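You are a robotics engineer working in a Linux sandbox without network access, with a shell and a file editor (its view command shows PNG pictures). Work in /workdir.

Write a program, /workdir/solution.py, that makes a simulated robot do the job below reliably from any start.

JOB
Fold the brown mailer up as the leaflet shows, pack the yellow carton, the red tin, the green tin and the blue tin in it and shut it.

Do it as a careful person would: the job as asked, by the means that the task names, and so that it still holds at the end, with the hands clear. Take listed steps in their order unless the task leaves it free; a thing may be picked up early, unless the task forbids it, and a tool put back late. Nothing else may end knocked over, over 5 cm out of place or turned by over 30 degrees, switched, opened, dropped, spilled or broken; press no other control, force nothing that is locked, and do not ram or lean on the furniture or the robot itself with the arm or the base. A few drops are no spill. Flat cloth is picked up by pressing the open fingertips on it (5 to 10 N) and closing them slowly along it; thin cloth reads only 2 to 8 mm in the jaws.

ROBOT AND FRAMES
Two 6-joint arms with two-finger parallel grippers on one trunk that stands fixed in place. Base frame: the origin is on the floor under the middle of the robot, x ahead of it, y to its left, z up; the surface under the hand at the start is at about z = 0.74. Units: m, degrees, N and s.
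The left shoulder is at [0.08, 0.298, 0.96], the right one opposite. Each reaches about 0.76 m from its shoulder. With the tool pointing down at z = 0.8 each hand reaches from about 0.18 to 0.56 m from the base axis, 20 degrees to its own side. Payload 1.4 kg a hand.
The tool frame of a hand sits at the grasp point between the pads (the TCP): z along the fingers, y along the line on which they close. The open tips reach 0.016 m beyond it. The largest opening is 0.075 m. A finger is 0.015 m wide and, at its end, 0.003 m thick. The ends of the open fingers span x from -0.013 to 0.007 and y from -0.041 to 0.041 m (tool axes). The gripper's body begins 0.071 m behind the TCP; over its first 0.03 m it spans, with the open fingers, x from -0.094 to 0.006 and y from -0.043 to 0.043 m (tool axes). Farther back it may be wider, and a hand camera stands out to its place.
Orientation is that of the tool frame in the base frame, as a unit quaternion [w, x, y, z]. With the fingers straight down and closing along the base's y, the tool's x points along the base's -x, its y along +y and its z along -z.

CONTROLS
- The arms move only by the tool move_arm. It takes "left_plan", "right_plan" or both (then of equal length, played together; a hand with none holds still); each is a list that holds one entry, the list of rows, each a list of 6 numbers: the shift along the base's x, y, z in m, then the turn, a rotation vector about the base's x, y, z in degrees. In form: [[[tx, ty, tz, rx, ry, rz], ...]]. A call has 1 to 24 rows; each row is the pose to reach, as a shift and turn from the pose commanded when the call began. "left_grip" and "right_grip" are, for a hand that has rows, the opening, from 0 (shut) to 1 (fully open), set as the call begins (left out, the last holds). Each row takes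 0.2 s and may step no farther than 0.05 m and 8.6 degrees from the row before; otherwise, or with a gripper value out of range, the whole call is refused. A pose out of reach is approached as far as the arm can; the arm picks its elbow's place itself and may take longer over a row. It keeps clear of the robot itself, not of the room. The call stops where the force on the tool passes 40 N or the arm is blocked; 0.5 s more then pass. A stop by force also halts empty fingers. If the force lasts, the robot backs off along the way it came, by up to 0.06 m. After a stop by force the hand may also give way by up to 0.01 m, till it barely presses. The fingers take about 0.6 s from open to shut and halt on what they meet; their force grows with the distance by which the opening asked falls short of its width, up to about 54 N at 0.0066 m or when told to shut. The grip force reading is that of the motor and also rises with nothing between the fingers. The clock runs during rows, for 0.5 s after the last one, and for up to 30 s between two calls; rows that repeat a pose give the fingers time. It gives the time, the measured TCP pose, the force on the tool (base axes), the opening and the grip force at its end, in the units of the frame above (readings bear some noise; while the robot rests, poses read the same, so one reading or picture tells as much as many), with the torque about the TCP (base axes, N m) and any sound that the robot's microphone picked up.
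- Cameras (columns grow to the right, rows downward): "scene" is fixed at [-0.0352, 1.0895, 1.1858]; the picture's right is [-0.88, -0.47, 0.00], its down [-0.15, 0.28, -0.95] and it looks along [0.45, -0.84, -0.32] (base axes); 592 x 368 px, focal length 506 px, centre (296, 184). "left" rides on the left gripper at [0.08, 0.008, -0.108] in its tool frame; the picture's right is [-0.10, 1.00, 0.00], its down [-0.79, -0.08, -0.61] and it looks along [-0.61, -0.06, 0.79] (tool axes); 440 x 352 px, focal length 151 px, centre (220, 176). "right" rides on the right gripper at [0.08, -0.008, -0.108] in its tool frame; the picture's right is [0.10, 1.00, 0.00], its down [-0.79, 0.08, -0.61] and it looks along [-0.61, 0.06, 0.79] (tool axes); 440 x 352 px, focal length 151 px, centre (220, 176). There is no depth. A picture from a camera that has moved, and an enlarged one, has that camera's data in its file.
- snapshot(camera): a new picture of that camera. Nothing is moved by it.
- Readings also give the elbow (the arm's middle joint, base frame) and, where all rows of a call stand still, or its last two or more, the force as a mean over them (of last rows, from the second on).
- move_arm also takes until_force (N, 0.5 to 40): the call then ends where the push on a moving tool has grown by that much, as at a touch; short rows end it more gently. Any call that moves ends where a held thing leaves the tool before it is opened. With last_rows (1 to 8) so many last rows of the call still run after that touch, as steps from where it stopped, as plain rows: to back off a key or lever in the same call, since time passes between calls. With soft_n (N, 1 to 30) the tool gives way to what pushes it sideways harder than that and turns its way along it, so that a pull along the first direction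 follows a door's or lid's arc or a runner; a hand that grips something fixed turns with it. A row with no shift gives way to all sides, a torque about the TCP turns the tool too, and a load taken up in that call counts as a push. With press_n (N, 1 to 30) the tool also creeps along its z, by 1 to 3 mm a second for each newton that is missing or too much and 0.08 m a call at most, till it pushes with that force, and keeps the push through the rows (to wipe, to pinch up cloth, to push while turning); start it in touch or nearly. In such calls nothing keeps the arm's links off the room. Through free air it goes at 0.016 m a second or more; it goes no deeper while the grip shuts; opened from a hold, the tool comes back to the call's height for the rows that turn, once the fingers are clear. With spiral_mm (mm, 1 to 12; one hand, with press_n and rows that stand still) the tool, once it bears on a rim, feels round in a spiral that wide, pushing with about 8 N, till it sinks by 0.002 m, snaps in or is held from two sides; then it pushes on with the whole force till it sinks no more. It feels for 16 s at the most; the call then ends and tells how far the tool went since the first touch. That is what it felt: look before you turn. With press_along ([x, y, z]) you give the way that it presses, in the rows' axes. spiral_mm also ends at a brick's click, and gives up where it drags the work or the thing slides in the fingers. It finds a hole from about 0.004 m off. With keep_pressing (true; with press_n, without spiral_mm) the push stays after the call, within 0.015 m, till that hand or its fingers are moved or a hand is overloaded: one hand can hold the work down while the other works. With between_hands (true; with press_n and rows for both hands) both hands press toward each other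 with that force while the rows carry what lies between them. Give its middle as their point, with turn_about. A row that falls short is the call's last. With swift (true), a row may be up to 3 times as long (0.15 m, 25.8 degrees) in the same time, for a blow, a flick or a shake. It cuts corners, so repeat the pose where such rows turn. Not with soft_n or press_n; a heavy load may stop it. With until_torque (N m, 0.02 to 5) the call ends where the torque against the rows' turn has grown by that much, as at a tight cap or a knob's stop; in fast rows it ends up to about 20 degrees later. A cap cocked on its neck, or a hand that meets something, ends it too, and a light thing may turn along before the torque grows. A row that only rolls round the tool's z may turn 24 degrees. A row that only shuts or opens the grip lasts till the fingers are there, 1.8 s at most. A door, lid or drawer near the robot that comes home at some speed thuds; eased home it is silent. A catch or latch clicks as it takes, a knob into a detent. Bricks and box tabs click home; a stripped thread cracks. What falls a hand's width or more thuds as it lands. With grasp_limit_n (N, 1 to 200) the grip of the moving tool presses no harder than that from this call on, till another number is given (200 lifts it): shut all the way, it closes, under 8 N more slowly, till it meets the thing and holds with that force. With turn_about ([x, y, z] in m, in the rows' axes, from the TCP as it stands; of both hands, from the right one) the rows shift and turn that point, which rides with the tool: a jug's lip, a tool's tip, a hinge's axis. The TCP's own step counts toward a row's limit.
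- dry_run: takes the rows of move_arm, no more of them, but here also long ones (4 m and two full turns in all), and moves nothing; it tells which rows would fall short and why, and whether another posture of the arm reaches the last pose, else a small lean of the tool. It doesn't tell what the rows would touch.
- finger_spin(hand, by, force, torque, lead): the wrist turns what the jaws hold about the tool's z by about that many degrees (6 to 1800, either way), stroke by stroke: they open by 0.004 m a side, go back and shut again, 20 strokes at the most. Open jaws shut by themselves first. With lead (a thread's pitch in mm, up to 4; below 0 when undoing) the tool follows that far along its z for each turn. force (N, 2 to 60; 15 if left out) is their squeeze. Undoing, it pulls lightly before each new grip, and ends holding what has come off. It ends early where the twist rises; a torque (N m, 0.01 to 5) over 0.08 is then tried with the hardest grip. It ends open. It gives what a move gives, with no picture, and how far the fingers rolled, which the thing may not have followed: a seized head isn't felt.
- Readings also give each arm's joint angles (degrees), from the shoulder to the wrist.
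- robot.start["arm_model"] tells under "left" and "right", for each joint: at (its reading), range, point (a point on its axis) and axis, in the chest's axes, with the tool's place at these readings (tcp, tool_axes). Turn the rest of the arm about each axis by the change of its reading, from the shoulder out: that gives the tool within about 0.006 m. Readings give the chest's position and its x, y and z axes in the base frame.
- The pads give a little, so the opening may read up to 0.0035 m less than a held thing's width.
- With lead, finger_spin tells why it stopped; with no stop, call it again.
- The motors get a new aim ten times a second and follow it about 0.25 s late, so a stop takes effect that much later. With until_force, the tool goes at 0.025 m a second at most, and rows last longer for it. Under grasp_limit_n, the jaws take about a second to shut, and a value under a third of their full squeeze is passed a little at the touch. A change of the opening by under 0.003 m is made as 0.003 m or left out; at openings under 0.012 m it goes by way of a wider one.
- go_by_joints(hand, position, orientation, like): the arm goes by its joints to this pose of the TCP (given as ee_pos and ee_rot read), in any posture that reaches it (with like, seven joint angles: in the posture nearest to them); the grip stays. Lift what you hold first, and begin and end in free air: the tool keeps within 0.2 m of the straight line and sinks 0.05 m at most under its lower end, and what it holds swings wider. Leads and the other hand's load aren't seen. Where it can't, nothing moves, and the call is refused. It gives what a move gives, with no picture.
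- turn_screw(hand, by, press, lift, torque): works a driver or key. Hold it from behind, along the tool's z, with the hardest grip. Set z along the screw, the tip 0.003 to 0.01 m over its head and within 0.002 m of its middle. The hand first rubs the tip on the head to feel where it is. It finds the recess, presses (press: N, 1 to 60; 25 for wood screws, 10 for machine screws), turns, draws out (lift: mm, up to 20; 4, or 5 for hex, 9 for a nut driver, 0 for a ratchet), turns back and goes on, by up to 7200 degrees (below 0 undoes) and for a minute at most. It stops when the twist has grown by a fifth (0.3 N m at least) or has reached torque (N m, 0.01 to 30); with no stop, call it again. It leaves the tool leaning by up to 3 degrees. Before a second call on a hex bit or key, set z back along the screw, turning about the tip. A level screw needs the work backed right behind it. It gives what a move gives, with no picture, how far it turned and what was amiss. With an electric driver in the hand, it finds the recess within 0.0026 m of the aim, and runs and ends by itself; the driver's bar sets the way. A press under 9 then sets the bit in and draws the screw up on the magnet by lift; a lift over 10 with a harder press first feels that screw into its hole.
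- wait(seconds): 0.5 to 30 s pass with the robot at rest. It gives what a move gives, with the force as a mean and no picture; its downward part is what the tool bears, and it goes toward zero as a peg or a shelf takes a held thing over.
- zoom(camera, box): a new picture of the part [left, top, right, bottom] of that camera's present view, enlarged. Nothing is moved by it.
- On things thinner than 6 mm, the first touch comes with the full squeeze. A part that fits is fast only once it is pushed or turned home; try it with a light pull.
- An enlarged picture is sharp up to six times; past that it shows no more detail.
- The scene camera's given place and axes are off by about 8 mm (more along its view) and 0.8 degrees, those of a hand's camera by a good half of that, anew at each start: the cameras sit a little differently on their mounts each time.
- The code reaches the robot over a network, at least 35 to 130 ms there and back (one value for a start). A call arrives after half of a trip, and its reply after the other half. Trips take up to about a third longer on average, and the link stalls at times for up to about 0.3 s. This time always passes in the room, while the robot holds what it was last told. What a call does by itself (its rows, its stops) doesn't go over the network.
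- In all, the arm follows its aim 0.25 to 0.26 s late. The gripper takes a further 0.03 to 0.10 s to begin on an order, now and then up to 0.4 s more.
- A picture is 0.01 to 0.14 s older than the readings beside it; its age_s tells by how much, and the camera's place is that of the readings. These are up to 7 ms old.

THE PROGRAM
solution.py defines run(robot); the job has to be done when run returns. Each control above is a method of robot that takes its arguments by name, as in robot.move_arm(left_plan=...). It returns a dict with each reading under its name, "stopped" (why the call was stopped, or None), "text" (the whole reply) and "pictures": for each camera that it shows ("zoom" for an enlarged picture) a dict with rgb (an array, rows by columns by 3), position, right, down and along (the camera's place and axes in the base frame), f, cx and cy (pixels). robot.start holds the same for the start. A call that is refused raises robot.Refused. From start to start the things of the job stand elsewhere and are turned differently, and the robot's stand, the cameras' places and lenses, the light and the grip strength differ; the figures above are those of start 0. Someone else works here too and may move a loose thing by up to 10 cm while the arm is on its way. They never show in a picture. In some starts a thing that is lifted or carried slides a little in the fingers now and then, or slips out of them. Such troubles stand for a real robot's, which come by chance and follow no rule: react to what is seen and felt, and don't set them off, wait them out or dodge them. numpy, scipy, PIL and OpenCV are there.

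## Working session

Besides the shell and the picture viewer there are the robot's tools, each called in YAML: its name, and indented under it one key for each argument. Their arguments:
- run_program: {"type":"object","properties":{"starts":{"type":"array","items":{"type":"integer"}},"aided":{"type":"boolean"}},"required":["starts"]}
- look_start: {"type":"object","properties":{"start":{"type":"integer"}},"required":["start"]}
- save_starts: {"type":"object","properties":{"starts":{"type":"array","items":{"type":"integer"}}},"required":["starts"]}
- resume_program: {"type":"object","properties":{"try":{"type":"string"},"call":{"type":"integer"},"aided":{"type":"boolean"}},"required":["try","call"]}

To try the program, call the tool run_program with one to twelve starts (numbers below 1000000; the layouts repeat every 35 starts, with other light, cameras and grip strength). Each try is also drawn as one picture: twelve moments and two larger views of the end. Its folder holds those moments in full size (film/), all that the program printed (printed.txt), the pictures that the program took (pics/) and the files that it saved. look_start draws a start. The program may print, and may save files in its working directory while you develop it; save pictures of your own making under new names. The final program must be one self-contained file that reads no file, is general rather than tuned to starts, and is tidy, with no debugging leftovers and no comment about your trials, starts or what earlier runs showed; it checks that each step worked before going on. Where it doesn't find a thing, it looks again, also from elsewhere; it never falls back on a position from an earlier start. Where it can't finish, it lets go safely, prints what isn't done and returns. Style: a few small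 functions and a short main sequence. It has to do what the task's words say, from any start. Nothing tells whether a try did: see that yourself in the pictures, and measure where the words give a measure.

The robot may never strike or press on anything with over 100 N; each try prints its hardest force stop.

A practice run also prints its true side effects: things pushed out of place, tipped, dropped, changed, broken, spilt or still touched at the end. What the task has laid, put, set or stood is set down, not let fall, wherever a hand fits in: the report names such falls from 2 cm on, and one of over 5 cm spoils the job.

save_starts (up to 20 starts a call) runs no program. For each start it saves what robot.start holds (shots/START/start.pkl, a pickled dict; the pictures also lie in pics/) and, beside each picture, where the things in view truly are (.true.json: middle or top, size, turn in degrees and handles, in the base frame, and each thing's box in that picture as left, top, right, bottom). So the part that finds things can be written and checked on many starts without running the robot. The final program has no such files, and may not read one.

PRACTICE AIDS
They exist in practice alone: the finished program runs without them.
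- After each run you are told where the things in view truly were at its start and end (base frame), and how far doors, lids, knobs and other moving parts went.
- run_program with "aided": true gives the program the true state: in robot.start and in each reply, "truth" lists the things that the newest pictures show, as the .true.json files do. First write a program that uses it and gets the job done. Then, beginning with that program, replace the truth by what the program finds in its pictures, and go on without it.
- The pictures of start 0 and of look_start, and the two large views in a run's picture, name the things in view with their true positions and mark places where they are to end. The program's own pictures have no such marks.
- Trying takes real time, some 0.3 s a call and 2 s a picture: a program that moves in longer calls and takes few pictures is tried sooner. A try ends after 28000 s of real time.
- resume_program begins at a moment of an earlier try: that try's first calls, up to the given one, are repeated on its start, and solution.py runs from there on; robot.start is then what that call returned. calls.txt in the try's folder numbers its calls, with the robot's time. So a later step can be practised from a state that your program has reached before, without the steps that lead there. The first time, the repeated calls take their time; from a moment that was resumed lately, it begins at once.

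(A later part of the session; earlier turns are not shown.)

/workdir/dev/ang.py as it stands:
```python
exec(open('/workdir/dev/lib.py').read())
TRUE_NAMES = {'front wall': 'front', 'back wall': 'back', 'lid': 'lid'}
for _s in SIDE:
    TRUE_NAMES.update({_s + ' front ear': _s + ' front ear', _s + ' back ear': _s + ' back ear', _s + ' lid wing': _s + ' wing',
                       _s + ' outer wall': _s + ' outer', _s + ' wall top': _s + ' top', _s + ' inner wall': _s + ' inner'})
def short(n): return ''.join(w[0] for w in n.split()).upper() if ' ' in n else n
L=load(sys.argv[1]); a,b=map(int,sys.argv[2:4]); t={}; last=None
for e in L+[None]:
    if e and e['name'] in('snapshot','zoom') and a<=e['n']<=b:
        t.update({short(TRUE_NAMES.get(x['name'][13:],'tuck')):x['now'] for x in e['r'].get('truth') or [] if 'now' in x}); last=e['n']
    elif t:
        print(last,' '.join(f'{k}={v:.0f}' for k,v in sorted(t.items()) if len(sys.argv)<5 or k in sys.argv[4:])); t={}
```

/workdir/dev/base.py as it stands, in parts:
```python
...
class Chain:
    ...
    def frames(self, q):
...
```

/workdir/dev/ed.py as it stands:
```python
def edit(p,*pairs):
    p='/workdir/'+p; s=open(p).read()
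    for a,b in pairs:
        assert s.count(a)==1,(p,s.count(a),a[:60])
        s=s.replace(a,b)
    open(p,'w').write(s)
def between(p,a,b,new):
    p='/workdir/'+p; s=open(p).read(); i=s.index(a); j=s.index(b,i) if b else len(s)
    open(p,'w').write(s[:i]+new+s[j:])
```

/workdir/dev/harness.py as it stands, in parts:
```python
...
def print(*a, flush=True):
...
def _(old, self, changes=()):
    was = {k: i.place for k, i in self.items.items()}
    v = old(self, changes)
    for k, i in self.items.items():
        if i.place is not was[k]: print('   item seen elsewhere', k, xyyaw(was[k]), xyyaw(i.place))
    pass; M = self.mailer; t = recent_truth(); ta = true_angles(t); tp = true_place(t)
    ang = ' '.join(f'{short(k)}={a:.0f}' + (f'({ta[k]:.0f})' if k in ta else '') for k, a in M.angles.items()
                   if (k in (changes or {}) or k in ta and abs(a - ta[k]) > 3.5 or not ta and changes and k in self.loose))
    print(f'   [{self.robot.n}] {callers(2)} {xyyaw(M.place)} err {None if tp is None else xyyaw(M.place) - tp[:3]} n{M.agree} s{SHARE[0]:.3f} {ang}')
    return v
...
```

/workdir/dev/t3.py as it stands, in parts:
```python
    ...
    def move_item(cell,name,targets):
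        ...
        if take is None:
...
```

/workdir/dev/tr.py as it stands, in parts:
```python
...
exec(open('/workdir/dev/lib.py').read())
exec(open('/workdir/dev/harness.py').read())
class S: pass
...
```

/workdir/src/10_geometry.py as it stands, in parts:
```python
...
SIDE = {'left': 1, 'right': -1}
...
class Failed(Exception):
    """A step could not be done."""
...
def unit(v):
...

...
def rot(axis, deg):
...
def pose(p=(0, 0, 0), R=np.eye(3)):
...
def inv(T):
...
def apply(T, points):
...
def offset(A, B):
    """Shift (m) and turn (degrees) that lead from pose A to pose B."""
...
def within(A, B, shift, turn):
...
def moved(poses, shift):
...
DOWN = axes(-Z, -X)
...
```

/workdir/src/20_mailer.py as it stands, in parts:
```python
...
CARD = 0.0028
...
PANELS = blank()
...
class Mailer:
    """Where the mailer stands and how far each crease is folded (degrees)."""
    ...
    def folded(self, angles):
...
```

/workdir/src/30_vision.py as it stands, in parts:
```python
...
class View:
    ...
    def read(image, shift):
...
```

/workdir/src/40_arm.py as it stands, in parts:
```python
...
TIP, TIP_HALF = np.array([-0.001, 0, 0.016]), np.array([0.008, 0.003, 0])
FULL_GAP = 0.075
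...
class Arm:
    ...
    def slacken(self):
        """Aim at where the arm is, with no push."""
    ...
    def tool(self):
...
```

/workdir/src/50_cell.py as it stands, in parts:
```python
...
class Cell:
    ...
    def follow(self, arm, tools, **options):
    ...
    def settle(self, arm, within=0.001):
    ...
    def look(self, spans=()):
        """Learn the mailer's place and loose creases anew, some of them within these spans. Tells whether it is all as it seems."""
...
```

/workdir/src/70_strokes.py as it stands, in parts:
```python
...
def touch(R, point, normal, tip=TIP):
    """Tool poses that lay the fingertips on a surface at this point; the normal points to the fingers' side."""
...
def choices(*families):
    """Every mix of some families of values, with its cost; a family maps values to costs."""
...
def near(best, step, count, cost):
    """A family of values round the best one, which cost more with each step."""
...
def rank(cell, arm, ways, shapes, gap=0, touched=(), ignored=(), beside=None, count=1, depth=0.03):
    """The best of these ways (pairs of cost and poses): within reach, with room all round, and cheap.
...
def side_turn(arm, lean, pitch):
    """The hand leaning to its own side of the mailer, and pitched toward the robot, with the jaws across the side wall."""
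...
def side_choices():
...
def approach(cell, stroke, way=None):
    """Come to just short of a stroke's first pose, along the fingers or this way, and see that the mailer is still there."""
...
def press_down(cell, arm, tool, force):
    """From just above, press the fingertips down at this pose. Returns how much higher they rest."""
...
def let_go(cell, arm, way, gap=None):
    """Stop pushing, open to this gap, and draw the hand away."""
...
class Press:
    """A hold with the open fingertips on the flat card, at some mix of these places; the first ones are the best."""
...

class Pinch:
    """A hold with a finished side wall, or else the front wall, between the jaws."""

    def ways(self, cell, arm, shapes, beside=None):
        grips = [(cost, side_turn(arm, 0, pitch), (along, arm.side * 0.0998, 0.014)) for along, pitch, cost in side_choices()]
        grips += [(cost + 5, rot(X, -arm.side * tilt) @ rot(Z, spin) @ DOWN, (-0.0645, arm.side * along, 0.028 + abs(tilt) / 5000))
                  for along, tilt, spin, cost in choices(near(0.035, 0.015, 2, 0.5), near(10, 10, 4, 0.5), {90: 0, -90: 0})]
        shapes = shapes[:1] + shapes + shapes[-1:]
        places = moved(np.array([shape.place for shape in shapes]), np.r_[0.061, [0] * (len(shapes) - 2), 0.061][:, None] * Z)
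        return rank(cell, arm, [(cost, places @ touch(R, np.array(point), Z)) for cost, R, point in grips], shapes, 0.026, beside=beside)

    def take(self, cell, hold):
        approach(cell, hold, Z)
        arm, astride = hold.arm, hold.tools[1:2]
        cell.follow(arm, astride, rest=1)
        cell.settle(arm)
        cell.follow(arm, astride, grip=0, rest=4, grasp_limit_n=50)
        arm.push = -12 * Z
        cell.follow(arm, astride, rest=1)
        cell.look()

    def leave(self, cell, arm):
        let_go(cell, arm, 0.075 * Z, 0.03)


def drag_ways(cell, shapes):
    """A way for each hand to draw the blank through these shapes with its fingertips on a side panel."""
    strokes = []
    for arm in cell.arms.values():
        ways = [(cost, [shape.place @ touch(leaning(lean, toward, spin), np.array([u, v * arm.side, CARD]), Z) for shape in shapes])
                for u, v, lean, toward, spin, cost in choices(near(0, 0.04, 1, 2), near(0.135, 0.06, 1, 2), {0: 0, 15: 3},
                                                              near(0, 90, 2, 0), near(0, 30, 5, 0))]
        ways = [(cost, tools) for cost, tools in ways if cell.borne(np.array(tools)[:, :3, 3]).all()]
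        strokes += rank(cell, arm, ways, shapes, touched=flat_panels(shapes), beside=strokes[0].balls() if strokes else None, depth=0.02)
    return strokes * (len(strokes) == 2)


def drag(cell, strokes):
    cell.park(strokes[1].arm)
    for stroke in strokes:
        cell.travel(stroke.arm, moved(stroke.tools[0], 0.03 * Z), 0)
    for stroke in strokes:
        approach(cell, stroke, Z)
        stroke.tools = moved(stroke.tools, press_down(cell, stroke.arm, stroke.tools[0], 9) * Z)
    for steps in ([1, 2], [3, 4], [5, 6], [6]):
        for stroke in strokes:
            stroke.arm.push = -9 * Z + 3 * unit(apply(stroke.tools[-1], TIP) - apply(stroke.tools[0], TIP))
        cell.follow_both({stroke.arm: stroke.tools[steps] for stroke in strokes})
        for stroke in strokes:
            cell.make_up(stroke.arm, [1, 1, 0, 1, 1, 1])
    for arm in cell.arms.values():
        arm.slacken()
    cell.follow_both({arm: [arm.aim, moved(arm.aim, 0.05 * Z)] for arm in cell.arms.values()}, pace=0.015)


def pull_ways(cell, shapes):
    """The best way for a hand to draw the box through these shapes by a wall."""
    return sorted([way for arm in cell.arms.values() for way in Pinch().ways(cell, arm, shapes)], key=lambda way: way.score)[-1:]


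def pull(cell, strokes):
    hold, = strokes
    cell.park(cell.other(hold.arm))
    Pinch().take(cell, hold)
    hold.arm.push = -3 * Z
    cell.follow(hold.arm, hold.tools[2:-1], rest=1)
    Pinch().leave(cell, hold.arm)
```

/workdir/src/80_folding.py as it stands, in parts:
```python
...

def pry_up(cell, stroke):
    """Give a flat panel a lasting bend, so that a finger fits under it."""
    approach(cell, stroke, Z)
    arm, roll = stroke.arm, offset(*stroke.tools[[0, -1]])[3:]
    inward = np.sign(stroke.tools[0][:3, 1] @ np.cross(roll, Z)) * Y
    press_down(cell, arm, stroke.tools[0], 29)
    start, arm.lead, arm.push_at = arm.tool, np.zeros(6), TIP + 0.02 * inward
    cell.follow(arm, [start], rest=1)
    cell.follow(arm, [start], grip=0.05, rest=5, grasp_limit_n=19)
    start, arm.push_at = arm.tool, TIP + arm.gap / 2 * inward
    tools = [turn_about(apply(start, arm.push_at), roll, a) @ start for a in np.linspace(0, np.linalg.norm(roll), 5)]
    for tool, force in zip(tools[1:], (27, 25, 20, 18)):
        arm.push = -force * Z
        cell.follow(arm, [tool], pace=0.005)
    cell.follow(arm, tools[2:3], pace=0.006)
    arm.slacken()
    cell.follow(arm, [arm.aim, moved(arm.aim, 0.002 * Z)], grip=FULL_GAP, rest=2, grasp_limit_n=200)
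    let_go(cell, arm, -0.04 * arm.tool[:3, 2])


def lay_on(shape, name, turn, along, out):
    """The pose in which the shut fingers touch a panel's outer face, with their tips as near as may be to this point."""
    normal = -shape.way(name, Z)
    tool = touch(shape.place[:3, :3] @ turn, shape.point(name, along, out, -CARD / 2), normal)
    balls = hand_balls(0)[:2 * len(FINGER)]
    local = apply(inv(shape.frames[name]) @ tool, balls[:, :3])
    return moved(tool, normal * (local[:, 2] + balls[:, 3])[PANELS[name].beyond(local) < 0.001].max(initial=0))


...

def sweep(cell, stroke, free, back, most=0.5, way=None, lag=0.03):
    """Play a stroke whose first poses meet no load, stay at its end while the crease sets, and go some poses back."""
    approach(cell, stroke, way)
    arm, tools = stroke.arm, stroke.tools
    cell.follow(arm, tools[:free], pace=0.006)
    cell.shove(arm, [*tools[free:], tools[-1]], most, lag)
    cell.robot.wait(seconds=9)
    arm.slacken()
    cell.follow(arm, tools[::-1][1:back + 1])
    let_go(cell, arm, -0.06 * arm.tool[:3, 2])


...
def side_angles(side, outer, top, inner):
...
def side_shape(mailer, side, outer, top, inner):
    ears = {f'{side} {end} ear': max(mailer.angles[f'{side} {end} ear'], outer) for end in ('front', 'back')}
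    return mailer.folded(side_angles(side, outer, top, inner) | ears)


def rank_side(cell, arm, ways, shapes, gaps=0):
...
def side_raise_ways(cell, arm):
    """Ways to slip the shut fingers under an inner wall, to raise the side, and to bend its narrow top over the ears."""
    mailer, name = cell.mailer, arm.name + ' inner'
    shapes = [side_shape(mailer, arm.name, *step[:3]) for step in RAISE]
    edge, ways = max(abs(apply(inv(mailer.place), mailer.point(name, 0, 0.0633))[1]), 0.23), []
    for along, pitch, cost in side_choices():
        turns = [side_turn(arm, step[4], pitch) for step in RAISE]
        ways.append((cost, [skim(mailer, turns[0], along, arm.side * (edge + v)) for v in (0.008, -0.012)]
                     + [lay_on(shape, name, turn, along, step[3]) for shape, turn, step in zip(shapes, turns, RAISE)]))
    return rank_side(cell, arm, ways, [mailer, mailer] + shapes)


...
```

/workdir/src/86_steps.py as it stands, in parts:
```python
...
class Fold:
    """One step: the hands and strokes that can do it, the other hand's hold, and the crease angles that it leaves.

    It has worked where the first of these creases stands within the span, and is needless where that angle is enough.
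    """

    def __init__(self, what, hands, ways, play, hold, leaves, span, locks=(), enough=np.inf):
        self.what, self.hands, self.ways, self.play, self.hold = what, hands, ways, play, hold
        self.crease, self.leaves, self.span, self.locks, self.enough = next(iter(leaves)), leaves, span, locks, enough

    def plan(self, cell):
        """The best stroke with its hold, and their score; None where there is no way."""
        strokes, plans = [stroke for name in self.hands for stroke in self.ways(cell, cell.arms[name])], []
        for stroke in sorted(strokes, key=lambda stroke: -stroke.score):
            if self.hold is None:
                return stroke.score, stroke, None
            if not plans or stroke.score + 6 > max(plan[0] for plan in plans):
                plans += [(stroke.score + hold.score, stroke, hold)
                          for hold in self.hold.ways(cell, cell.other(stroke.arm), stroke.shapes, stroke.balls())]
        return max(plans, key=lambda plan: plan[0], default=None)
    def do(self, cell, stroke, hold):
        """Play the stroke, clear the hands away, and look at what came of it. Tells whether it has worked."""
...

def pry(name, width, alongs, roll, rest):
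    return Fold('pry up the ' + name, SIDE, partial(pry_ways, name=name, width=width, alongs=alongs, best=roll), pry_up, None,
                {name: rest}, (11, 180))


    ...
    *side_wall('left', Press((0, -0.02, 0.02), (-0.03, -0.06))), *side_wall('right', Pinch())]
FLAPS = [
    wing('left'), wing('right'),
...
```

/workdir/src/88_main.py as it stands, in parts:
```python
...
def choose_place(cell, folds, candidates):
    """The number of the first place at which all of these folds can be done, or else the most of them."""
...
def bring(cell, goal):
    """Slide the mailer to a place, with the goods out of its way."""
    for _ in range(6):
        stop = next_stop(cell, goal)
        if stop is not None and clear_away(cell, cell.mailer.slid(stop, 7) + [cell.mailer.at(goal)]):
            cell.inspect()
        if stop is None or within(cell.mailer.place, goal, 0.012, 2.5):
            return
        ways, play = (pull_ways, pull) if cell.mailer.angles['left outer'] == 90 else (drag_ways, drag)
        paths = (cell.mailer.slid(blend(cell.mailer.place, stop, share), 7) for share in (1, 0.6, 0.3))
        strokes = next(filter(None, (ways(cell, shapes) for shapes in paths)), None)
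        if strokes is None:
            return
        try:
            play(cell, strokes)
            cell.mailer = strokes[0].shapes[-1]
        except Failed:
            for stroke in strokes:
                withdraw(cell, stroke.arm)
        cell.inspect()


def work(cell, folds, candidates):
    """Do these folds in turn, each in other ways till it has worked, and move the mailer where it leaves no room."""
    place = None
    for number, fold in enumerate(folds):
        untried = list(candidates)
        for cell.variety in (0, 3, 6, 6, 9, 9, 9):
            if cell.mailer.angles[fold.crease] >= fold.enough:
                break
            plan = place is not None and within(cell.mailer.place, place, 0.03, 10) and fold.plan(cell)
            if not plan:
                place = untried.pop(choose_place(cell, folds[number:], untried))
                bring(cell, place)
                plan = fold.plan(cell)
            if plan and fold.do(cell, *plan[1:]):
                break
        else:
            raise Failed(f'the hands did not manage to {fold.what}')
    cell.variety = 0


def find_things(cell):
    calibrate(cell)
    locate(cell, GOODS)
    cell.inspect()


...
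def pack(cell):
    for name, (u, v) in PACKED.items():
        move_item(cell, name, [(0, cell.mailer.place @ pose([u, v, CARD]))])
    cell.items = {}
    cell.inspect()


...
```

```bash
cd /workdir && awk '$1>=215 && $1<=276' runs/074_start7/trace.txt | cut -c1-200 | grep -v travel; for s in 0 2 6 8 14; do echo S$s; grep -E "pry|NOT DONE|STOP|withdraw" -A1 runs/074_start$s/notes.txt | grep -v -E "approach<|rehearsal|^--" | cut -c1-170; done
```

```text
215 r n4 tip[-95.5 -49.5  11.2] miss[0.  0.6 1.3] F[0.2 0.8 1.5] gap 75.1 lead[0. 0. 0. 0. 0. 0.] approach<pry_up<do
216 r n2 tip[-95.6 -50.1   9.4] miss[-0.4  0.3 -0.5] F[-1.8 -1.2  2.3] gap 75.1 lead[ 0.   0.3 -0.  -0.1  0.1 -0.3] settle<approach<pry_up
217 r n4 tip[-95.5 -49.3   2.1] miss[0.1 0.9 1.2] F[-0.5  0.8  7. ] gap 74.9 lead[ 0.   0.3 -0.  -0.1  0.1 -0.3] press_down<pry_up<do
218 r n2 tip[-95.  -49.7   1.8] miss[ 0.2  0.3 -0.1] F[-0.8  3.4 12.9] gap 74.9 lead[ 0.   0.3 -0.  -0.1  0.1 -0.3] press_down<pry_up<do
219 r n2 tip[-95.  -50.    1.2] miss[ 0.   0.1 -0.6] F[-2.   0.4 19. ] gap 74.9 lead[ 0.   0.3 -0.  -0.1  0.1 -0.3] press_down<pry_up<do
220 r n2 tip[-95.6 -51.6   0.4] miss[-1.4 -0.7 -1.4] F[-0.2  3.9 26.5] gap 74.9 lead[ 0.   0.3 -0.  -0.1  0.1 -0.3] press_down<pry_up<do
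221 r n2 tip[-96.2 -51.5   0.6] miss[-0.4  0.5  0.2] F[ 0.2  0.6 29.1] gap 74.9 lead[0. 0. 0. 0. 0. 0.] pry_up<do<work
222 r n6 tip[-95.4 -52.3   0.3] miss[-0.4 -0.6 -0.1] F[ 1.5  2.1 27.4] gap 67.9 lead[0. 0. 0. 0. 0. 0.] pry_up<do<work
223 r n4 tip[-93.7 -51.1   7.7] miss[ 1.5  0.3 -0.2] F[ 0.4  3.1 27.6] gap 67.3 lead[0. 0. 0. 0. 0. 0.] pry_up<do<work
224 r n4 tip[-89.6 -49.3  12.4] miss[ 3.9  0.2 -2.7] F[ 3.3  1.4 17.9] gap 49.1 lead[0. 0. 0. 0. 0. 0.] pry_up<do<work
225 r n4 tip[-86.  -49.4  17.1] miss[ 3.6  0.3 -4.4] F[-4.8  1.2 11.9] gap 49.1 lead[0. 0. 0. 0. 0. 0.] pry_up<do<work
226 r n4 tip[-81.6 -49.6  21.6] miss[ 3.   0.7 -5.5] F[-6.1  1.5 10.2] gap 49.0 lead[0. 0. 0. 0. 0. 0.] pry_up<do<work
227 r n6 tip[-90.6 -49.2  12.7] miss[ 3.2  0.7 -2.4] F[ 5.1  0.2 11.6] gap 49.1 lead[0. 0. 0. 0. 0. 0.] pry_up<do<work
228 r n4 tip[-99.7 -49.5  20.1] miss[-6.2  5.6  5.1] F[3.9 1.6 4.9] gap 74.7 lead[0. 0. 0. 0. 0. 0.] pry_up<do<work
229 r n4 tip[-83.7 -49.7  54.1] miss[-1.   1.3 -1.9] F[-1.   0.3 -1.4] gap 75.1 lead[0. 0. 0. 0. 0. 0.] let_go<pry_up<do
240 r n4 tip[-96.1 -49.9  10.9] miss[-0.6  0.8  1. ] F[ 0.  -0.7  2. ] gap 75.1 lead[0. 0. 0. 0. 0. 0.] approach<pry_up<do
241 r n2 tip[-94.7 -49.8   9.7] miss[ 0.3 -0.1 -0.2] F[0.1 0.2 1.1] gap 75.1 lead[-0.1 -0.   0.3 -0.6  0.2 -0.1] settle<approach<pry_up
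242 r n4 tip[-94.3 -49.6   1.8] miss[ 0.7 -0.3  0.9] F[-4.3 -0.8 10.1] gap 74.9 lead[-0.1 -0.   0.3 -0.6  0.2 -0.1] press_down<pry_up<do
243 r n2 tip[-93.9 -49.7   1.7] miss[ 1.  -0.5 -0.1] F[-2.3  0.2  9.7] gap 74.9 lead[-0.1 -0.   0.3 -0.6  0.2 -0.1] press_down<pry_up<do
244 r n2 tip[-94.4 -50.2   1.4] miss[ 0.2 -0.6 -0.3] F[ 1.5  3.7 18.8] gap 74.7 lead[-0.1 -0.   0.3 -0.6  0.2 -0.1] press_down<pry_up<do
245 r n2 tip[-94.6 -50.2   0.9] miss[ 0.1 -0.4 -0.8] F[-1.8  1.2 27.3] gap 74.9 lead[-0.1 -0.   0.3 -0.6  0.2 -0.1] press_down<pry_up<do
246 r n2 tip[-95.7 -50.8   0.7] miss[-1.1  0.4 -0.2] F[ 0.7  0.7 27.7] gap 74.9 lead[0. 0. 0. 0. 0. 0.] pry_up<do<work
247 r n6 tip[-93.9 -51.9   2.4] miss[0. 0. 0.] F[-0.2  0.2  2. ] gap 70.9 lead[0. 0. 0. 0. 0. 0.] pry_up<do<work
248 r n4 tip[-93.1 -51.8   2.2] miss[ 0.6 -0.4 -0.2] F[ 0.  -0.6  6.2] gap 74.9 lead[0. 0. 0. 0. 0. 0.] let_go<withdraw<do
249 r n5 tip[-95.1 -52.2  49.9] miss[ 0.1 -1.  -2.5] F[ 2.1 -0.6 -3.6] gap 74.9 lead[0. 0. 0. 0. 0. 0.] let_go<withdraw<do
260 r n4 tip[-97.3  51.1  10.3] miss[-0.8  2.2 -0.7] F[-0.4 -0.9  2. ] gap 74.9 lead[0. 0. 0. 0. 0. 0.] approach<pry_up<do
261 r n2 tip[-95.8  51.5  10.5] miss[ 0.6  1.4 -0.5] F[-4.1 -2.7  1.6] gap 74.9 lead[-0.1 -0.2  0.2  0.1  0.5  0.1] settle<approach<pry_up
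262 r n2 tip[-94.3  49.1   9.9] miss[-0.  -1.2 -1.1] F[2.6 2.7 0. ] gap 74.9 lead[-0.1 -0.4  0.4  0.1  0.8  0.3] settle<approach<pry_up
263 r n2 tip[-95.4  49.5  10. ] miss[-0.5 -0.1 -1. ] F[ 2.8  1.3 -1. ] gap 74.9 lead[ 0.  -0.5  0.3  0.2  0.7  0.1] settle<approach<pry_up
264 r n4 tip[-95.5  48.4   3. ] miss[-1.3 -0.8  1. ] F[0.3 0.1 2.3] gap 74.9 lead[ 0.  -0.5  0.3  0.2  0.7  0.1] press_down<pry_up<do
265 r n2 tip[-94.9  47.8   2.5] miss[-1.4 -1.7 -0.5] F[3.4 2.7 5. ] gap 74.9 lead[ 0.  -0.5  0.3  0.2  0.7  0.1] press_down<pry_up<do
266 r n2 tip[-94.8  47.3   1.4] miss[-1.7 -2.1 -1.1] F[ 0.2  0.2 15.9] gap 74.7 lead[ 0.  -0.5  0.3  0.2  0.7  0.1] press_down<pry_up<do
267 r n2 tip[-94.9  46.3   0.2] miss[-2.4 -2.7 -2.2] F[ 0.4  1.4 24.3] gap 74.7 lead[ 0.  -0.5  0.3  0.2  0.7  0.1] press_down<pry_up<do
268 r n2 tip[-96.3  43.   -2.1] miss[-3.2 -1.3 -2.3] F[ 0.5  0.3 28.8] gap 74.7 lead[0. 0. 0. 0. 0. 0.] pry_up<do<work
269 r n6 tip[-95.6  43.1  -2.1] miss[-2.7 -1.7 -2.3] F[-0.5  0.2 28.6] gap 67.9 lead[0. 0. 0. 0. 0. 0.] pry_up<do<work
270 r n4 tip[-96.1  43.    4.2] miss[-0.8  0.7 -1.3] F[ 0.9  3.  29.2] gap 64.3 lead[0. 0. 0. 0. 0. 0.] pry_up<do<work
271 r n4 tip[-93.9  44.4  13.1] miss[0.1 1.7 0.3] F[ 1.7  1.1 30.1] gap 60.7 lead[0. 0. 0. 0. 0. 0.] pry_up<do<work
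272 r n4 tip[-90.5  47.3  20.8] miss[1.6 3.9 1.4] F[ 1.8 -2.  23.4] gap 60.7 lead[0. 0. 0. 0. 0. 0.] pry_up<do<work
273 r n4 tip[-85.   47.9  25.8] miss[2.2 4.1 0.7] F[-0.2 -0.6 19.4] gap 60.5 lead[0. 0. 0. 0. 0. 0.] pry_up<do<work
274 r n6 tip[-95.6  46.1  15.1] miss[0.1 3.8 2.1] F[ 3.9 -1.4 24. ] gap 60.5 lead[0. 0. 0. 0. 0. 0.] pry_up<do<work
275 r n4 tip[-101.2   48.7   21.1] miss[-2.   5.3  3.8] F[-1.8 -1.1  8.8] gap 74.7 lead[0. 0. 0. 0. 0. 0.] pry_up<do<work
276 r n4 tip[-85.4  42.7  52. ] miss[-1.7  1.7 -4.2] F[ 1.7  0.9 -1.9] gap 75.1 lead[0. 0. 0. 0. 0. 0.] let_go<pry_up<do
S0
   !!! withdraw left Failed('the yellow carton is nowhere to be seen')
   !!! withdraw right Failed('the yellow carton is nowhere to be seen')
== end 87 real 136 waited 116 cpu 16
S2
   !!! withdraw left Failed('the yellow carton is nowhere to be seen')
   !!! withdraw right Failed('the yellow carton is nowhere to be seen')
   REACH 140 right hand out of reach, approached as far as the arm can: row 5 (row 5: joint 4 at its end (1 is at the shoulder); short by 0.004 m and 0.0 degrees) let_go<
== end 141 real 198 waited 171 cpu 23
S6
   !!! withdraw left Failed('the yellow carton is nowhere to be seen')
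   !!! withdraw right Failed('the yellow carton is nowhere to be seen')
== end 82 real 138 waited 119 cpu 16
S8
== 215 pry up the right wing right 6  (real 295, waited 262)
   STOP 228 stopped in row 1 (right hand): the force on the tool passed its limit at 40 N (the readings are from after the stop); the commande pry_up<do<work
   !!! withdraw right Failed('a hand bumped into something')
   [236] inspect<do [389.6 -98.2 -40.6] err [-11.4  -9.2  -1.6] n890 s0.002 RW=-1(0)
   !!! NOT DONE pry up the right wing 236
== 236 pry up the right wing right 5  (real 315, waited 281)
   STOP 250 stopped in row 1 (right hand): the force on the tool passed its limit at 40 N (the readings are from after the stop); the commande pry_up<do<work
   !!! withdraw right Failed('a hand bumped into something')
   [258] inspect<do [389.9 -97.  -40.3] err [-11.1  -9.   -1.3] n900 s0.002 RW=-1(0)
   !!! NOT DONE pry up the right wing 258
== 258 pry up the right wing right 3  (real 334, waited 299)
   [283] inspect<do [388.8 -97.7 -40.4] err [-11.2  -8.7  -1.4] n890 s0.002 RW=11(12)
   !!! NOT DONE pry up the right wing 283
== 283 pry up the right wing right 2  (real 365, waited 328)
   [311] inspect<do [387.9 -98.9 -40.7] err [-12.1  -8.9  -1.7] n864 s0.002 RW=22(25)
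== 311 pry up the front right 11  (real 396, waited 358)
   [338] inspect<do [ 388.3 -101.9  -40.8] err [-10.7  -9.9  -1.8] n896 s0.002 front=4
   !!! NOT DONE pry up the front 338
== 338 pry up the front right 10  (real 422, waited 383)
   [364] inspect<do [ 388.  -102.4  -40.9] err [-11.   -9.4  -0.9] n840 s0.002 front=21(24)
== 714 pry up the left inner right 7  (real 898, waited 801)
   [744] inspect<do [ 392. -108.   -2.] err [-11.  -9.  -1.] n700 s0.002 LI=12(14)
== 744 pry up the right inner right 7  (real 932, waited 834)
   [769] inspect<do [ 391.6 -110.1   -2.1] err [-11.4  -9.1  -1.1] n646 s0.002 LI=11(15) RI=11(13)
   !!! NOT DONE pry up the right inner 769
== 769 pry up the right inner right 7  (real 962, waited 862)
   [793] inspect<do [ 391.9 -113.2   -2.3] err [-11.1 -10.2  -1.3] n676 s0.002 RI=24(25)
   !!! NOT DONE roll over the left side 1099
== 1099 roll over the left side left 1/5  (real 1399, waited 1266)
   STOP 1122 stopped in row 2 (left hand): the held thing left the tool; the commanded pose is now the measured one shove<roll_side<do
   STOP 1123 stopped in row 1 (left hand): the held thing left the tool; the commanded pose is now the measured one shove<roll_side<do
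   [1142] inspect<do [ 391.7 -108.    -2.1] err [-11.3  -9.   -1.1] n689 s0.002 LO=52(52) LT=17(42) LI=91(69)
   !!! NOT DONE roll over the left side 1142
== 1142 roll over the left side left 0/5  (real 1451, waited 1317)
   STOP 1169 stopped in row 2 (left hand): the held thing left the tool; the commanded pose is now the measured one shove<roll_side<do
   [1187] inspect<do [ 391.5 -108.2   -2.1] err [-10.5  -9.2  -1.1] n691 s0.002 LO=53(52) LT=15(42) LI=94(71)
   !!! NOT DONE roll over the left side 1187
== 1187 roll over the left side left 0/5  (real 1504, waited 1368)
   !!! NOT DONE roll over the left side 1232
== 1232 roll over the left side left -4/7  (real 1553, waited 1414)
   !!! NOT DONE roll over the left side 1272
== 1272 roll over the left side left -4/5  (real 1604, waited 1461)
   !!! NOT DONE roll over the left side 1314
== 1314 roll over the left side left -0/3  (real 1653, waited 1509)
   STOP 1338 stopped in row 2 (left hand): the held thing left the tool; the commanded pose is now the measured one shove<roll_side<do
   [1358] inspect<do [ 383.3 -109.6   -1.7] err [-11.7  -8.6  -1.7] n643 s0.002 LBE=78(81) LO=54(51) LT=16(40) LI=92(72)
   !!! NOT DONE roll over the left side 1358
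Stopped, as the hands did not manage to roll over the left side. Not done: folding the mailer, packing it, shutting it.
   !!! withdraw left Failed('the hands did not manage to roll over the left side')
   REACH 1359 left hand out of reach, approached as far as the arm can: row 5 (row 5: joint 4 at its end (1 is at the shoulder); short by 0.009 m and 0.0 degrees) let_go<
   !!! withdraw right Failed('the hands did not manage to roll over the left side')
== end 1363 real 1709 waited 1563 cpu 143
S14
   !!! withdraw left Failed('the yellow carton is nowhere to be seen')
   !!! withdraw right Failed('the yellow carton is nowhere to be seen')
== end 106 real 178 waited 148 cpu 26
```

```bash
cd /workdir && grep -v -E "approach<|rehearsal" runs/074_start8/notes.txt | cut -c1-200 | sed -n '24,85p'; python3 dev/ang.py 074_start8 700 1150 front back LO LT LI LFE LBE RFE RBE; echo; python3 dev/ang.py 074_start7 1100 1500 front back LO LT LI LFE LBE RFE RBE RO RT RI
```

```text
   [154] inspect<bring [349.6 -84.7 -15.5] err [-11.4  -7.7  -1.5] n881 s0.001 
   [185] inspect<bring [376.9 -91.8 -33.8] err [-11.1  -8.8  -0.8] n851 s0.002 
   [215] inspect<bring [390.  -99.  -40.7] err [-11.   -9.   -1.7] n899 s0.002 
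== 215 pry up the right wing right 6  (real 295, waited 262)
   STOP 228 stopped in row 1 (right hand): the force on the tool passed its limit at 40 N (the readings are from after the stop); the commande pry_up<do<work
   !!! withdraw right Failed('a hand bumped into something')
   [236] inspect<do [389.6 -98.2 -40.6] err [-11.4  -9.2  -1.6] n890 s0.002 RW=-1(0)
   !!! NOT DONE pry up the right wing 236
== 236 pry up the right wing right 5  (real 315, waited 281)
   STOP 250 stopped in row 1 (right hand): the force on the tool passed its limit at 40 N (the readings are from after the stop); the commande pry_up<do<work
   !!! withdraw right Failed('a hand bumped into something')
   [258] inspect<do [389.9 -97.  -40.3] err [-11.1  -9.   -1.3] n900 s0.002 RW=-1(0)
   !!! NOT DONE pry up the right wing 258
== 258 pry up the right wing right 3  (real 334, waited 299)
   [283] inspect<do [388.8 -97.7 -40.4] err [-11.2  -8.7  -1.4] n890 s0.002 RW=11(12)
   !!! NOT DONE pry up the right wing 283
== 283 pry up the right wing right 2  (real 365, waited 328)
   [311] inspect<do [387.9 -98.9 -40.7] err [-12.1  -8.9  -1.7] n864 s0.002 RW=22(25)
== 311 pry up the front right 11  (real 396, waited 358)
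   [338] inspect<do [ 388.3 -101.9  -40.8] err [-10.7  -9.9  -1.8] n896 s0.002 front=4
   !!! NOT DONE pry up the front 338
== 338 pry up the front right 10  (real 422, waited 383)
   [364] inspect<do [ 388.  -102.4  -40.9] err [-11.   -9.4  -0.9] n840 s0.002 front=21(24)
== 364 fold up the front wall left 6/9  (real 451, waited 410)
   [403] inspect<do [ 386.6 -101.3  -41.6] err [-10.4  -9.3  -1.6] n1028 s0.002 front=88 LFE=-24(-24) RFE=-24(-24)
== 403 lift the lid right 12/7  (real 500, waited 457)
   [436] inspect<do [ 392.5 -103.6  -40.3] err [-10.5  -9.6  -1.3] n737 s0.001 back=47 lid=0 RW=26(28)
== 436 fold up the back wall right 11/5  (real 552, waited 507)
   [471] inspect<do [386.6 -96.3 -42.6] err [-11.4  -9.3  -1.6] n756 s0.002 back=86 LBE=-10 RBE=-10(-12) RW=23(23)
== 471 straighten the right wing right 12/7  (real 600, waited 553)
   [506] inspect<do [387.1 -96.7 -42.4] err [-10.9  -9.7  -1.4] n736 s0.001 RW=-0(-2)
== 506 bring [ 390. -110.    1.]  (real 673, waited 593)
   [540] inspect<bring [ 388.2 -109.5   -5.5] err [-10.8  -9.5  -1.5] n643 s0.002 
   [576] inspect<bring [ 392.  -109.5   -2.7] err [-11.  -10.5  -1.7] n689 s0.002 
   [610] inspect<bring [ 392.5 -108.    -2. ] err [-10.5  -9.   -1. ] n681 s0.002 
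   [645] inspect<bring [ 392. -108.   -2.] err [-11.  -9.  -1.] n661 s0.002 
   [680] inspect<bring [ 391.8 -107.8   -2.1] err [-11.2  -8.8  -1.1] n651 s0.002 
   [714] inspect<bring [ 392.5 -108.3   -2.1] err [-10.5  -9.3  -1.1] n670 s0.002 
== 714 pry up the left inner right 7  (real 898, waited 801)
   [744] inspect<do [ 392. -108.   -2.] err [-11.  -9.  -1.] n700 s0.002 LI=12(14)
== 744 pry up the right inner right 7  (real 932, waited 834)
   [769] inspect<do [ 391.6 -110.1   -2.1] err [-11.4  -9.1  -1.1] n646 s0.002 LI=11(15) RI=11(13)
   !!! NOT DONE pry up the right inner 769
== 769 pry up the right inner right 7  (real 962, waited 862)
   [793] inspect<do [ 391.9 -113.2   -2.3] err [-11.1 -10.2  -1.3] n676 s0.002 RI=24(25)
== 793 set the back wall upright right 3/7  (real 991, waited 889)
   [824] inspect<do [ 391.4 -110.9   -2.4] err [-11.6  -7.9  -1.4] n640 s0.002 back=86
== 824 turn in the left back ear left -2/4  (real 1030, waited 924)
   [859] inspect<do [ 391.8 -111.    -2.3] err [-11.2  -8.   -1.3] n653 s0.002 back=79 LBE=82(81)
== 859 turn in the left front ear left 8/6  (real 1079, waited 969)
   [892] inspect<do [ 391.5 -111.5   -2.3] err [-11.5  -9.5  -1.3] n716 s0.002 front=80 LFE=84(83)
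== 892 turn in the right back ear right 8/6  (real 1126, waited 1012)
   [927] inspect<do [ 392.  -110.7   -2.4] err [-11.   -8.7  -1.4] n690 s0.002 back=79 RBE=84(87)
== 927 turn in the right front ear right 4/4  (real 1171, waited 1055)
   [962] inspect<do [ 392.3 -111.6   -2.4] err [-11.7  -8.6  -1.4] n661 s0.002 front=75 RFE=85(88)
== 962 set the back wall upright right 3/7  (real 1222, waited 1101)
   [992] inspect<do [ 391.8 -111.    -2.4] err [-11.2  -9.   -1.4] n665 s0.002 back=87 LI=11(15)
== 992 set the front wall upright left 12/4  (real 1263, waited 1138)
   [1021] inspect<do [ 392.1 -111.6   -2.4] err [-10.9  -9.6  -1.4] n755 s0.002 front=86
== 1021 raise the left side left 0/7  (real 1301, waited 1173)
   [1055] inspect<do [ 391.3 -112.9   -2.4] err [-11.7 -10.9  -1.4] n718 s0.003 LO=45 LT=33(43) LI=31(21)
== 1055 roll over the left side left 1/6  (real 1344, waited 1214)
714 LFE=-24 RBE=-11 RFE=-24
721 LBE=-11 LFE=-24 LI=0 LO=0 LT=0 back=80 front=86
744 LBE=-11 LI=14 RBE=-11 RFE=-24
749 RBE=-11 RFE=-24 back=80 front=86
769 LFE=-24 LI=15 LT=-1 RBE=-11 RFE=-24
774 RBE=-11 RFE=-24 back=80 front=86
793 LFE=-24 RBE=-11 RFE=-24
799 LBE=-11 LFE=-24 LO=0 RBE=-11 RFE=-24 back=80 front=86
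824 LBE=-11 LFE=-24 LI=15 LO=0 LT=-1 RBE=-11
830 LBE=-11 LFE=-24 LO=0 RBE=-11 RFE=-24 back=86 front=86
859 LBE=81 LFE=-24 LI=15 LO=0 LT=-1 RFE=-24
865 LBE=81 LFE=-24 RBE=-11 RFE=-24 back=78 front=86
892 LFE=83 RBE=-11 RFE=-24
897 LBE=81 LFE=83 LI=15 LO=0 LT=-0 back=78 front=82
927 LBE=81 LFE=83 RBE=87 RFE=-24
932 LBE=81 LFE=83 LI=15 LO=0 LT=-0 RBE=87 back=79 front=82
962 LBE=81 LI=15 RBE=87 RFE=88
967 LBE=81 LFE=83 LO=0 RBE=87 RFE=88 back=79 front=77
992 LBE=81 LFE=83 LI=15 LO=0 LT=-0 RFE=88
998 LBE=81 LFE=83 LO=0 RBE=87 RFE=88 back=85 front=77
1021 LBE=81 LFE=83 RBE=87 RFE=88
1026 LBE=81 LFE=83 RBE=87 RFE=88 back=84 front=88
1055 LI=21 LT=43 RBE=87 RFE=88
1061 LBE=81 LFE=84 LO=48 RBE=87 RFE=88 back=82 front=86
1099 LI=64 LT=44 RBE=87 RFE=88
1105 LBE=81 LFE=83 RBE=87 RFE=88 back=82 front=85
1142 LBE=81 LI=69 LO=52 LT=42 RFE=88
1148 LBE=81 LFE=83 LI=69 RBE=87 RFE=88 back=81 front=84

1105 LBE=86 LFE=83 LO=0 RBE=-17 RFE=-25 RO=-0 back=74 front=83
1135 LBE=86 LFE=83 RBE=88 RFE=-25 RI=17 RT=0
1140 LBE=86 LFE=83 LI=17 LO=0 LT=0 RBE=88 back=78 front=83
1170 LBE=86 LFE=83 LI=17 LO=0 LT=0 RFE=85
1179 LBE=86 LFE=83 LI=17 LO=0 LT=0 RBE=88 RFE=85 RI=17 RO=0 RT=0
1202 LBE=86 LFE=83 LI=17 LT=0 RI=17 RT=0
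1210 LBE=86 LFE=83 LI=17 LO=0 LT=0 RBE=88 RFE=85 RI=17 RO=-0 RT=0
1234 LI=17 LT=0 RBE=88 RFE=85 RI=17 RO=-0 RT=0
1242 LBE=85 LFE=82 LI=17 LO=-0 LT=0 RBE=88 RFE=85 RI=17 RO=-0 RT=0
1267 LBE=85 LFE=82 LI=17 LO=0 LT=0 RI=17
1272 LBE=85 LFE=82 LO=0 RBE=88 RFE=85 RO=-0 RT=0 back=74 front=77
1298 LBE=85 LFE=82 LI=17 LO=0 LT=0 RI=17
1304 LBE=85 LFE=82 LO=0 RBE=87 RFE=85 RO=0 back=87 front=77
1330 LBE=85 LFE=82 LI=17 RBE=87 RFE=85 RI=17 RT=0
1335 LBE=85 LFE=82 RBE=87 RFE=85 RI=17 RO=0 RT=0 back=86 front=88
1366 LBE=86 LFE=83 LI=22 LO=48 LT=49 RFE=85 RI=17 RT=0
1372 LBE=86 LFE=83 LO=48 RBE=87 RFE=85 RO=0 RT=0 back=86 front=86
1410 LFE=90 LT=93 RBE=87 RFE=85 RI=17 RO=0 RT=0
1415 LBE=90 LFE=90 LI=86 LO=90 LT=93 back=88 front=88
1428 LBE=90 LFE=90 LI=86 LO=90 LT=93 RFE=85 back=88 front=90
1453 LT=93 RBE=88 RFE=87 RI=25 RO=48 RT=43
1458 LBE=90 LFE=90 LI=86 LO=90 LT=93 back=88 front=90
1467 LBE=90 LFE=90 LI=86 LO=90 LT=93 RFE=87 back=88 front=90
1497 LFE=90 LO=90 LT=93 RBE=90 RI=86 RO=90 RT=94
```

```bash
cd /workdir && cat > /tmp/e.py <<'EOF'
exec(open('dev/ed.py').read())
edit('dev/harness.py', ("n{M.agree}", "n{getattr(M, \"agree\", 0)}"))
# pry
between('src/80_folding.py', 'def pry_up(', 'def lay_on(', '''def pry_up(cell, stroke, force):
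    """Give a flat panel a lasting bend, so that a finger fits under it."""
    approach(cell, stroke, Z)
    arm, roll = stroke.arm, offset(*stroke.tools[[0, -1]])[3:]
    out = unit(np.cross(roll, Z)) * -1
    inward = -np.sign(stroke.tools[0][:3, 1] @ out) * Y
    press_down(cell, arm, stroke.tools[0], force)
    start, arm.lead, arm.push_at = arm.tool, np.zeros(6), TIP + 0.02 * inward
    cell.follow(arm, [start], rest=1)
    cell.follow(arm, [start], grip=0.05, rest=5, grasp_limit_n=0.65 * force)
    start, gap, arm.push = arm.tool, arm.gap, -24 * Z
    pivot = apply(start, TIP + gap / 2 * inward)
    for share in (0.25, 0.5, 0.75, 1, 0.5):
        R, arm.push_at = rot(roll, share * np.linalg.norm(roll)) @ start[:3, :3], TIP + arm.gap / 2 * inward
        cell.follow(arm, [pose(pivot + (gap - arm.gap) / 2 * out - R @ arm.push_at, R)], pace=0.006)
    arm.slacken()
    cell.follow(arm, [arm.aim, moved(arm.aim, 0.002 * Z)], grip=FULL_GAP, rest=2, grasp_limit_n=200)
    let_go(cell, arm, -0.04 * arm.tool[:3, 2])


''')
edit('src/80_folding.py', ("out = unit(np.cross(roll, Z)) * -1", "out = unit(np.cross(Z, roll))"))
EOF
python3 /tmp/e.py; cat > /tmp/t.py <<'EOF'
exec(open('/workdir/dev/lib.py').read())
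p=PANELS['front']; print(p.out,p.axis,np.cross(Z,p.axis))
p=PANELS['left inner']; print(p.out,p.axis,np.cross(Z,p.axis))
EOF
python3 /tmp/t.py
```

```text
[-1. -0. -0.] [0. 1. 0.] [-1.  0.  0.]
[-0.  1. -0.] [ 1.  0. -0.] [-0.  1.  0.]
```

```bash
cd /workdir && cat > /tmp/e.py <<'EOF'
exec(open('dev/ed.py').read())
between('src/70_strokes.py', 'class Pinch:', 'def drag_ways(', '''class Pinch:
    """A hold with a finished side wall, or else the front wall, between the jaws."""

    def grips(self, arm):
        grips = [(cost, side_turn(arm, 0, pitch), (along, arm.side * 0.0998, 0.014)) for along, pitch, cost in side_choices()]
        return grips + [(cost + 5, rot(X, -arm.side * tilt) @ rot(Z, spin) @ DOWN, (-0.0645, arm.side * along, 0.028 + abs(tilt) / 5000))
                        for along, tilt, spin, cost in choices(near(0.035, 0.015, 2, 0.5), near(10, 10, 4, 0.5), {90: 0, -90: 0})]

    def ways(self, cell, arm, shapes, beside=None):
        shapes = shapes[:1] + shapes + shapes[-1:]
        places = np.array([shape.frames['back'] for shape in shapes]) @ inv(Mailer(np.eye(4), {'back': 90}).frames['back'])
        places = moved(places, np.r_[0.061, [0] * (len(shapes) - 2), 0.061][:, None] * Z)
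        return rank(cell, arm, [(cost, places @ touch(R, np.array(point), Z)) for cost, R, point in self.grips(arm)], shapes, 0.026,
                    ignored=[arm.name + ' back ear'], beside=beside)

    def take(self, cell, hold):
        approach(cell, hold, Z)
        arm, astride = hold.arm, hold.tools[1:2]
        cell.follow(arm, astride, rest=1)
        cell.settle(arm)
        cell.follow(arm, astride, grip=0, rest=4, grasp_limit_n=50)
        arm.push = -12 * Z
        cell.follow(arm, hold.tools[2:3], pace=0.003, rest=1)
        cell.mailer = cell.mailer.folded({'back': 90})
        cell.look()

    def leave(self, cell, arm):
        let_go(cell, arm, 0.075 * Z, 0.03)


class EarPinch(Pinch):
    """A hold with a back ear between the jaws, which keeps the back wall upright."""

    def grips(self, arm):
        return [(cost, side_turn(arm, 0, pitch), (along, arm.side * 0.101, 0.016))
                for along, pitch, cost in choices(near(0.025, 0.006, 1, 1), near(28, 7, 2, 0.5))]


''')
edit('src/70_strokes.py',
 ("Pinch().ways(cell, arm, shapes)], key", "Pinch().ways(cell, arm, shapes[:1] + shapes)], key"),
 ("cell.follow(hold.arm, hold.tools[2:-1], rest=1)", "cell.follow(hold.arm, hold.tools[3:-1], rest=1)"),
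 ('''    for steps in ([1, 2], [3, 4], [5, 6], [6]):
        for stroke in strokes:
            stroke.arm.push = -9 * Z + 3 * unit(apply(stroke.tools[-1], TIP) - apply(stroke.tools[0], TIP))
''', '''    for stroke in strokes:
        way = unit(apply(stroke.tools[-1], TIP) - apply(stroke.tools[-3], TIP))
        stroke.arm.push, stroke.tools[-1] = -9 * Z + 3 * way, moved(stroke.tools[-1], 0.004 * way)
    for steps in ([1, 2], [3, 4], [5, 6], [6]):
'''))
edit('src/80_folding.py',
 ("return mailer.folded(side_angles(side, outer, top, inner) | ears)", "return mailer.folded(side_angles(side, outer, top, inner) | ears | {'back': 90})"),
 ("return rank_side(cell, arm, ways, [mailer, mailer] + shapes)", "return rank_side(cell, arm, ways, [mailer, mailer.folded({'back': 90})] + shapes)"),
 ("def sweep(cell, stroke, free, back, most=0.5, way=None, lag=0.03):", "def sweep(cell, stroke, free, back, most=0.5, way=None, lag=0.03, seconds=9):"),
 ("cell.robot.wait(seconds=9)", "cell.robot.wait(seconds=seconds)"))
edit('src/86_steps.py',
 ('''    It has worked where the first of these creases stands within the span, and is needless where that angle is enough.
    """

    def __init__(self, what, hands, ways, play, hold, leaves, span, locks=(), enough=np.inf):
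        self.what, self.hands, self.ways, self.play, self.hold = what, hands, ways, play, hold
        self.crease, self.leaves, self.span, self.locks, self.enough = next(iter(leaves)), leaves, span, locks, enough
''', '''    It has worked where the first of these creases stands within the span, and is needless where that angle is enough.
    After a failure, the work goes back by some steps that prepare it.
    """

    def __init__(self, what, hands, ways, play, hold, leaves, span, locks=(), enough=np.inf, back=0):
        self.what, self.hands, self.ways, self.play, self.hold = what, hands, ways, play, hold
        self.crease, self.leaves, self.span = next(iter(leaves)), leaves, span
        self.locks, self.enough, self.back = locks, enough, back
'''))
between('src/86_steps.py', 'def pry(name', 'FLAPS = [', '''def pry(name, width, alongs, roll, force, rest):
    return Fold('pry up the ' + name, SIDE, partial(pry_ways, name=name, width=width, alongs=alongs, best=roll),
                partial(pry_up, force=force), None, {name: rest}, (10, 180), enough=10)


def ear(side, end):
    return Fold(f'turn in the {side} {end} ear', [side], partial(ear_ways, end=end), partial(sweep, free=2, back=4, lag=0.01),
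                Press((0, -0.02, 0.02), SIDE[side] * np.array([0, -0.03, -0.06])), {f'{side} {end} ear': 84, end: 82}, (62, 120))


def upright(name, enough):
    return Fold(f'set the {name} wall upright', SIDE, partial(upright_ways, name=name), partial(sweep, free=1, back=2, way=Z, seconds=20),
                Press((0, -0.02, 0.02), (0, -0.04, 0.04)), {name: 87}, (77, 105), enough=enough)


def side_wall(side, hold, back):
    locks = [*side_angles(side, 90, 90, 90), side + ' front ear', side + ' back ear', 'front', 'back']
    return [Fold(f'raise the {side} side', [side], side_raise_ways, raise_side, hold, side_angles(side, 50, 50, 24), (35, 100), enough=40),
            Fold(f'roll over the {side} side', [side], side_roll_ways, roll_side, hold, side_angles(side, 90, 90, 90), (80, 100), locks,
                 back=back)]


def wing(side):
    return Fold(f'fold the {side} wing', [side], wing_ways, fold_wing, Pinch(), {side + ' wing': 93}, (84, 112))


END_WALLS = [
    pry('right wing', 0.0568, near(0.017, 0.012, 1, 2), 42, 25, 17),
    pry('front', 0.0646, {-0.05: 0, 0.05: 0, -0.075: 2, 0.075: 2}, 50, 27, 26),
    Fold('fold up the front wall', SIDE, front_wall_ways, partial(sweep, free=2, back=5, most=1.3, way=Z, seconds=25),
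         Press((0.04, 0.055), (0, -0.04, 0.04)), {'front': 87, 'left front ear': -20, 'right front ear': -20}, (77, 105), back=1),
    Fold('lift the lid', ['right'], lid_lift_ways, partial(sweep, free=3, back=2, way=Z),
         Press((0, -0.015), (0.03, 0.06, 0)), {'back': 50, 'lid': 4, 'right wing': 25}, (36, 105), enough=36),
    Fold('fold up the back wall', ['right'], back_wall_ways, partial(sweep, free=2, back=5, most=1.3, seconds=25),
         Press((0, 0.02, -0.02), (0.19, 0.205)), {'back': 88, 'right wing': 20, 'left back ear': -17, 'right back ear': -17}, (77, 105)),
    Fold('straighten the right wing', ['right'],
         partial(flap_ways, name='right wing', points={(0.205, 0.127): 0}, far={'right wing': -24}, rest={'right wing': -2}), turn_flap,
         Press((0, -0.02, 0.02), (0.06, 0.03, 0.15)), {'right wing': -2}, (-20, 8))]
SIDE_WALLS = [
    *[pry(side + ' inner', 0.0643, {0: 0, -0.008: 1}, 42, 25, 18) for side in SIDE],
    upright('back', 78), upright('front', 78),
    *[ear(side, end) for side in SIDE for end in ('back', 'front')],
    upright('front', 87), *side_wall('left', EarPinch(), 2), *side_wall('right', Pinch(), 1)]
''')
edit('src/88_main.py',
 ("within(cell.mailer.place, goal, 0.012, 2.5)", "within(cell.mailer.place, goal, 0.012, 3)"),
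 ("cell.mailer.angles['left outer'] == 90", "cell.mailer.angles['left outer'] > 80"))
between('src/88_main.py', 'def work(', 'def find_things(', '''def work(cell, folds, candidates):
    """Do these folds in turn, each in other ways till it has worked, and move the mailer where it leaves no room."""
    number, place, failures, untried = 0, None, [0] * len(folds), [list(candidates) for _ in folds]
    while number < len(folds):
        fold, cell.variety = folds[number], min(3 * failures[number], 9)
        done = cell.mailer.angles[fold.crease] >= fold.enough
        try:
            plan = not done and place is not None and within(cell.mailer.place, place, 0.03, 10) and fold.plan(cell)
            if not done and not plan:
                place = untried[number].pop(choose_place(cell, folds[number:], untried[number]))
                bring(cell, place)
                plan = fold.plan(cell)
            done = done or plan and fold.do(cell, *plan[1:])
        except Failed:
            recover(cell)
        failures[number] += not done
        if failures[number] > 7:
            raise Failed(f'the hands did not manage to {fold.what}')
        number += 1 if done else -fold.back
    cell.variety = 0


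''')
edit('src/88_main.py', ('''        move_item(cell, name, [(0, cell.mailer.place @ pose([u, v, CARD]))])
    cell.items = {}
''','''        move_item(cell, name, [(0, cell.mailer.place @ pose([u, v, CARD]))])
    cell.items = {}
'''))
EOF
python3 /tmp/e.py; grep -n "def withdraw" -A3 src/86_steps.py
```

```text
52:def withdraw(cell, arm):
53-    let_go(cell, arm, -0.05 * arm.tool[:3, 2], min(arm.gap + 0.02, FULL_GAP) if arm.gap > 0.001 else None)
54-
55-
```

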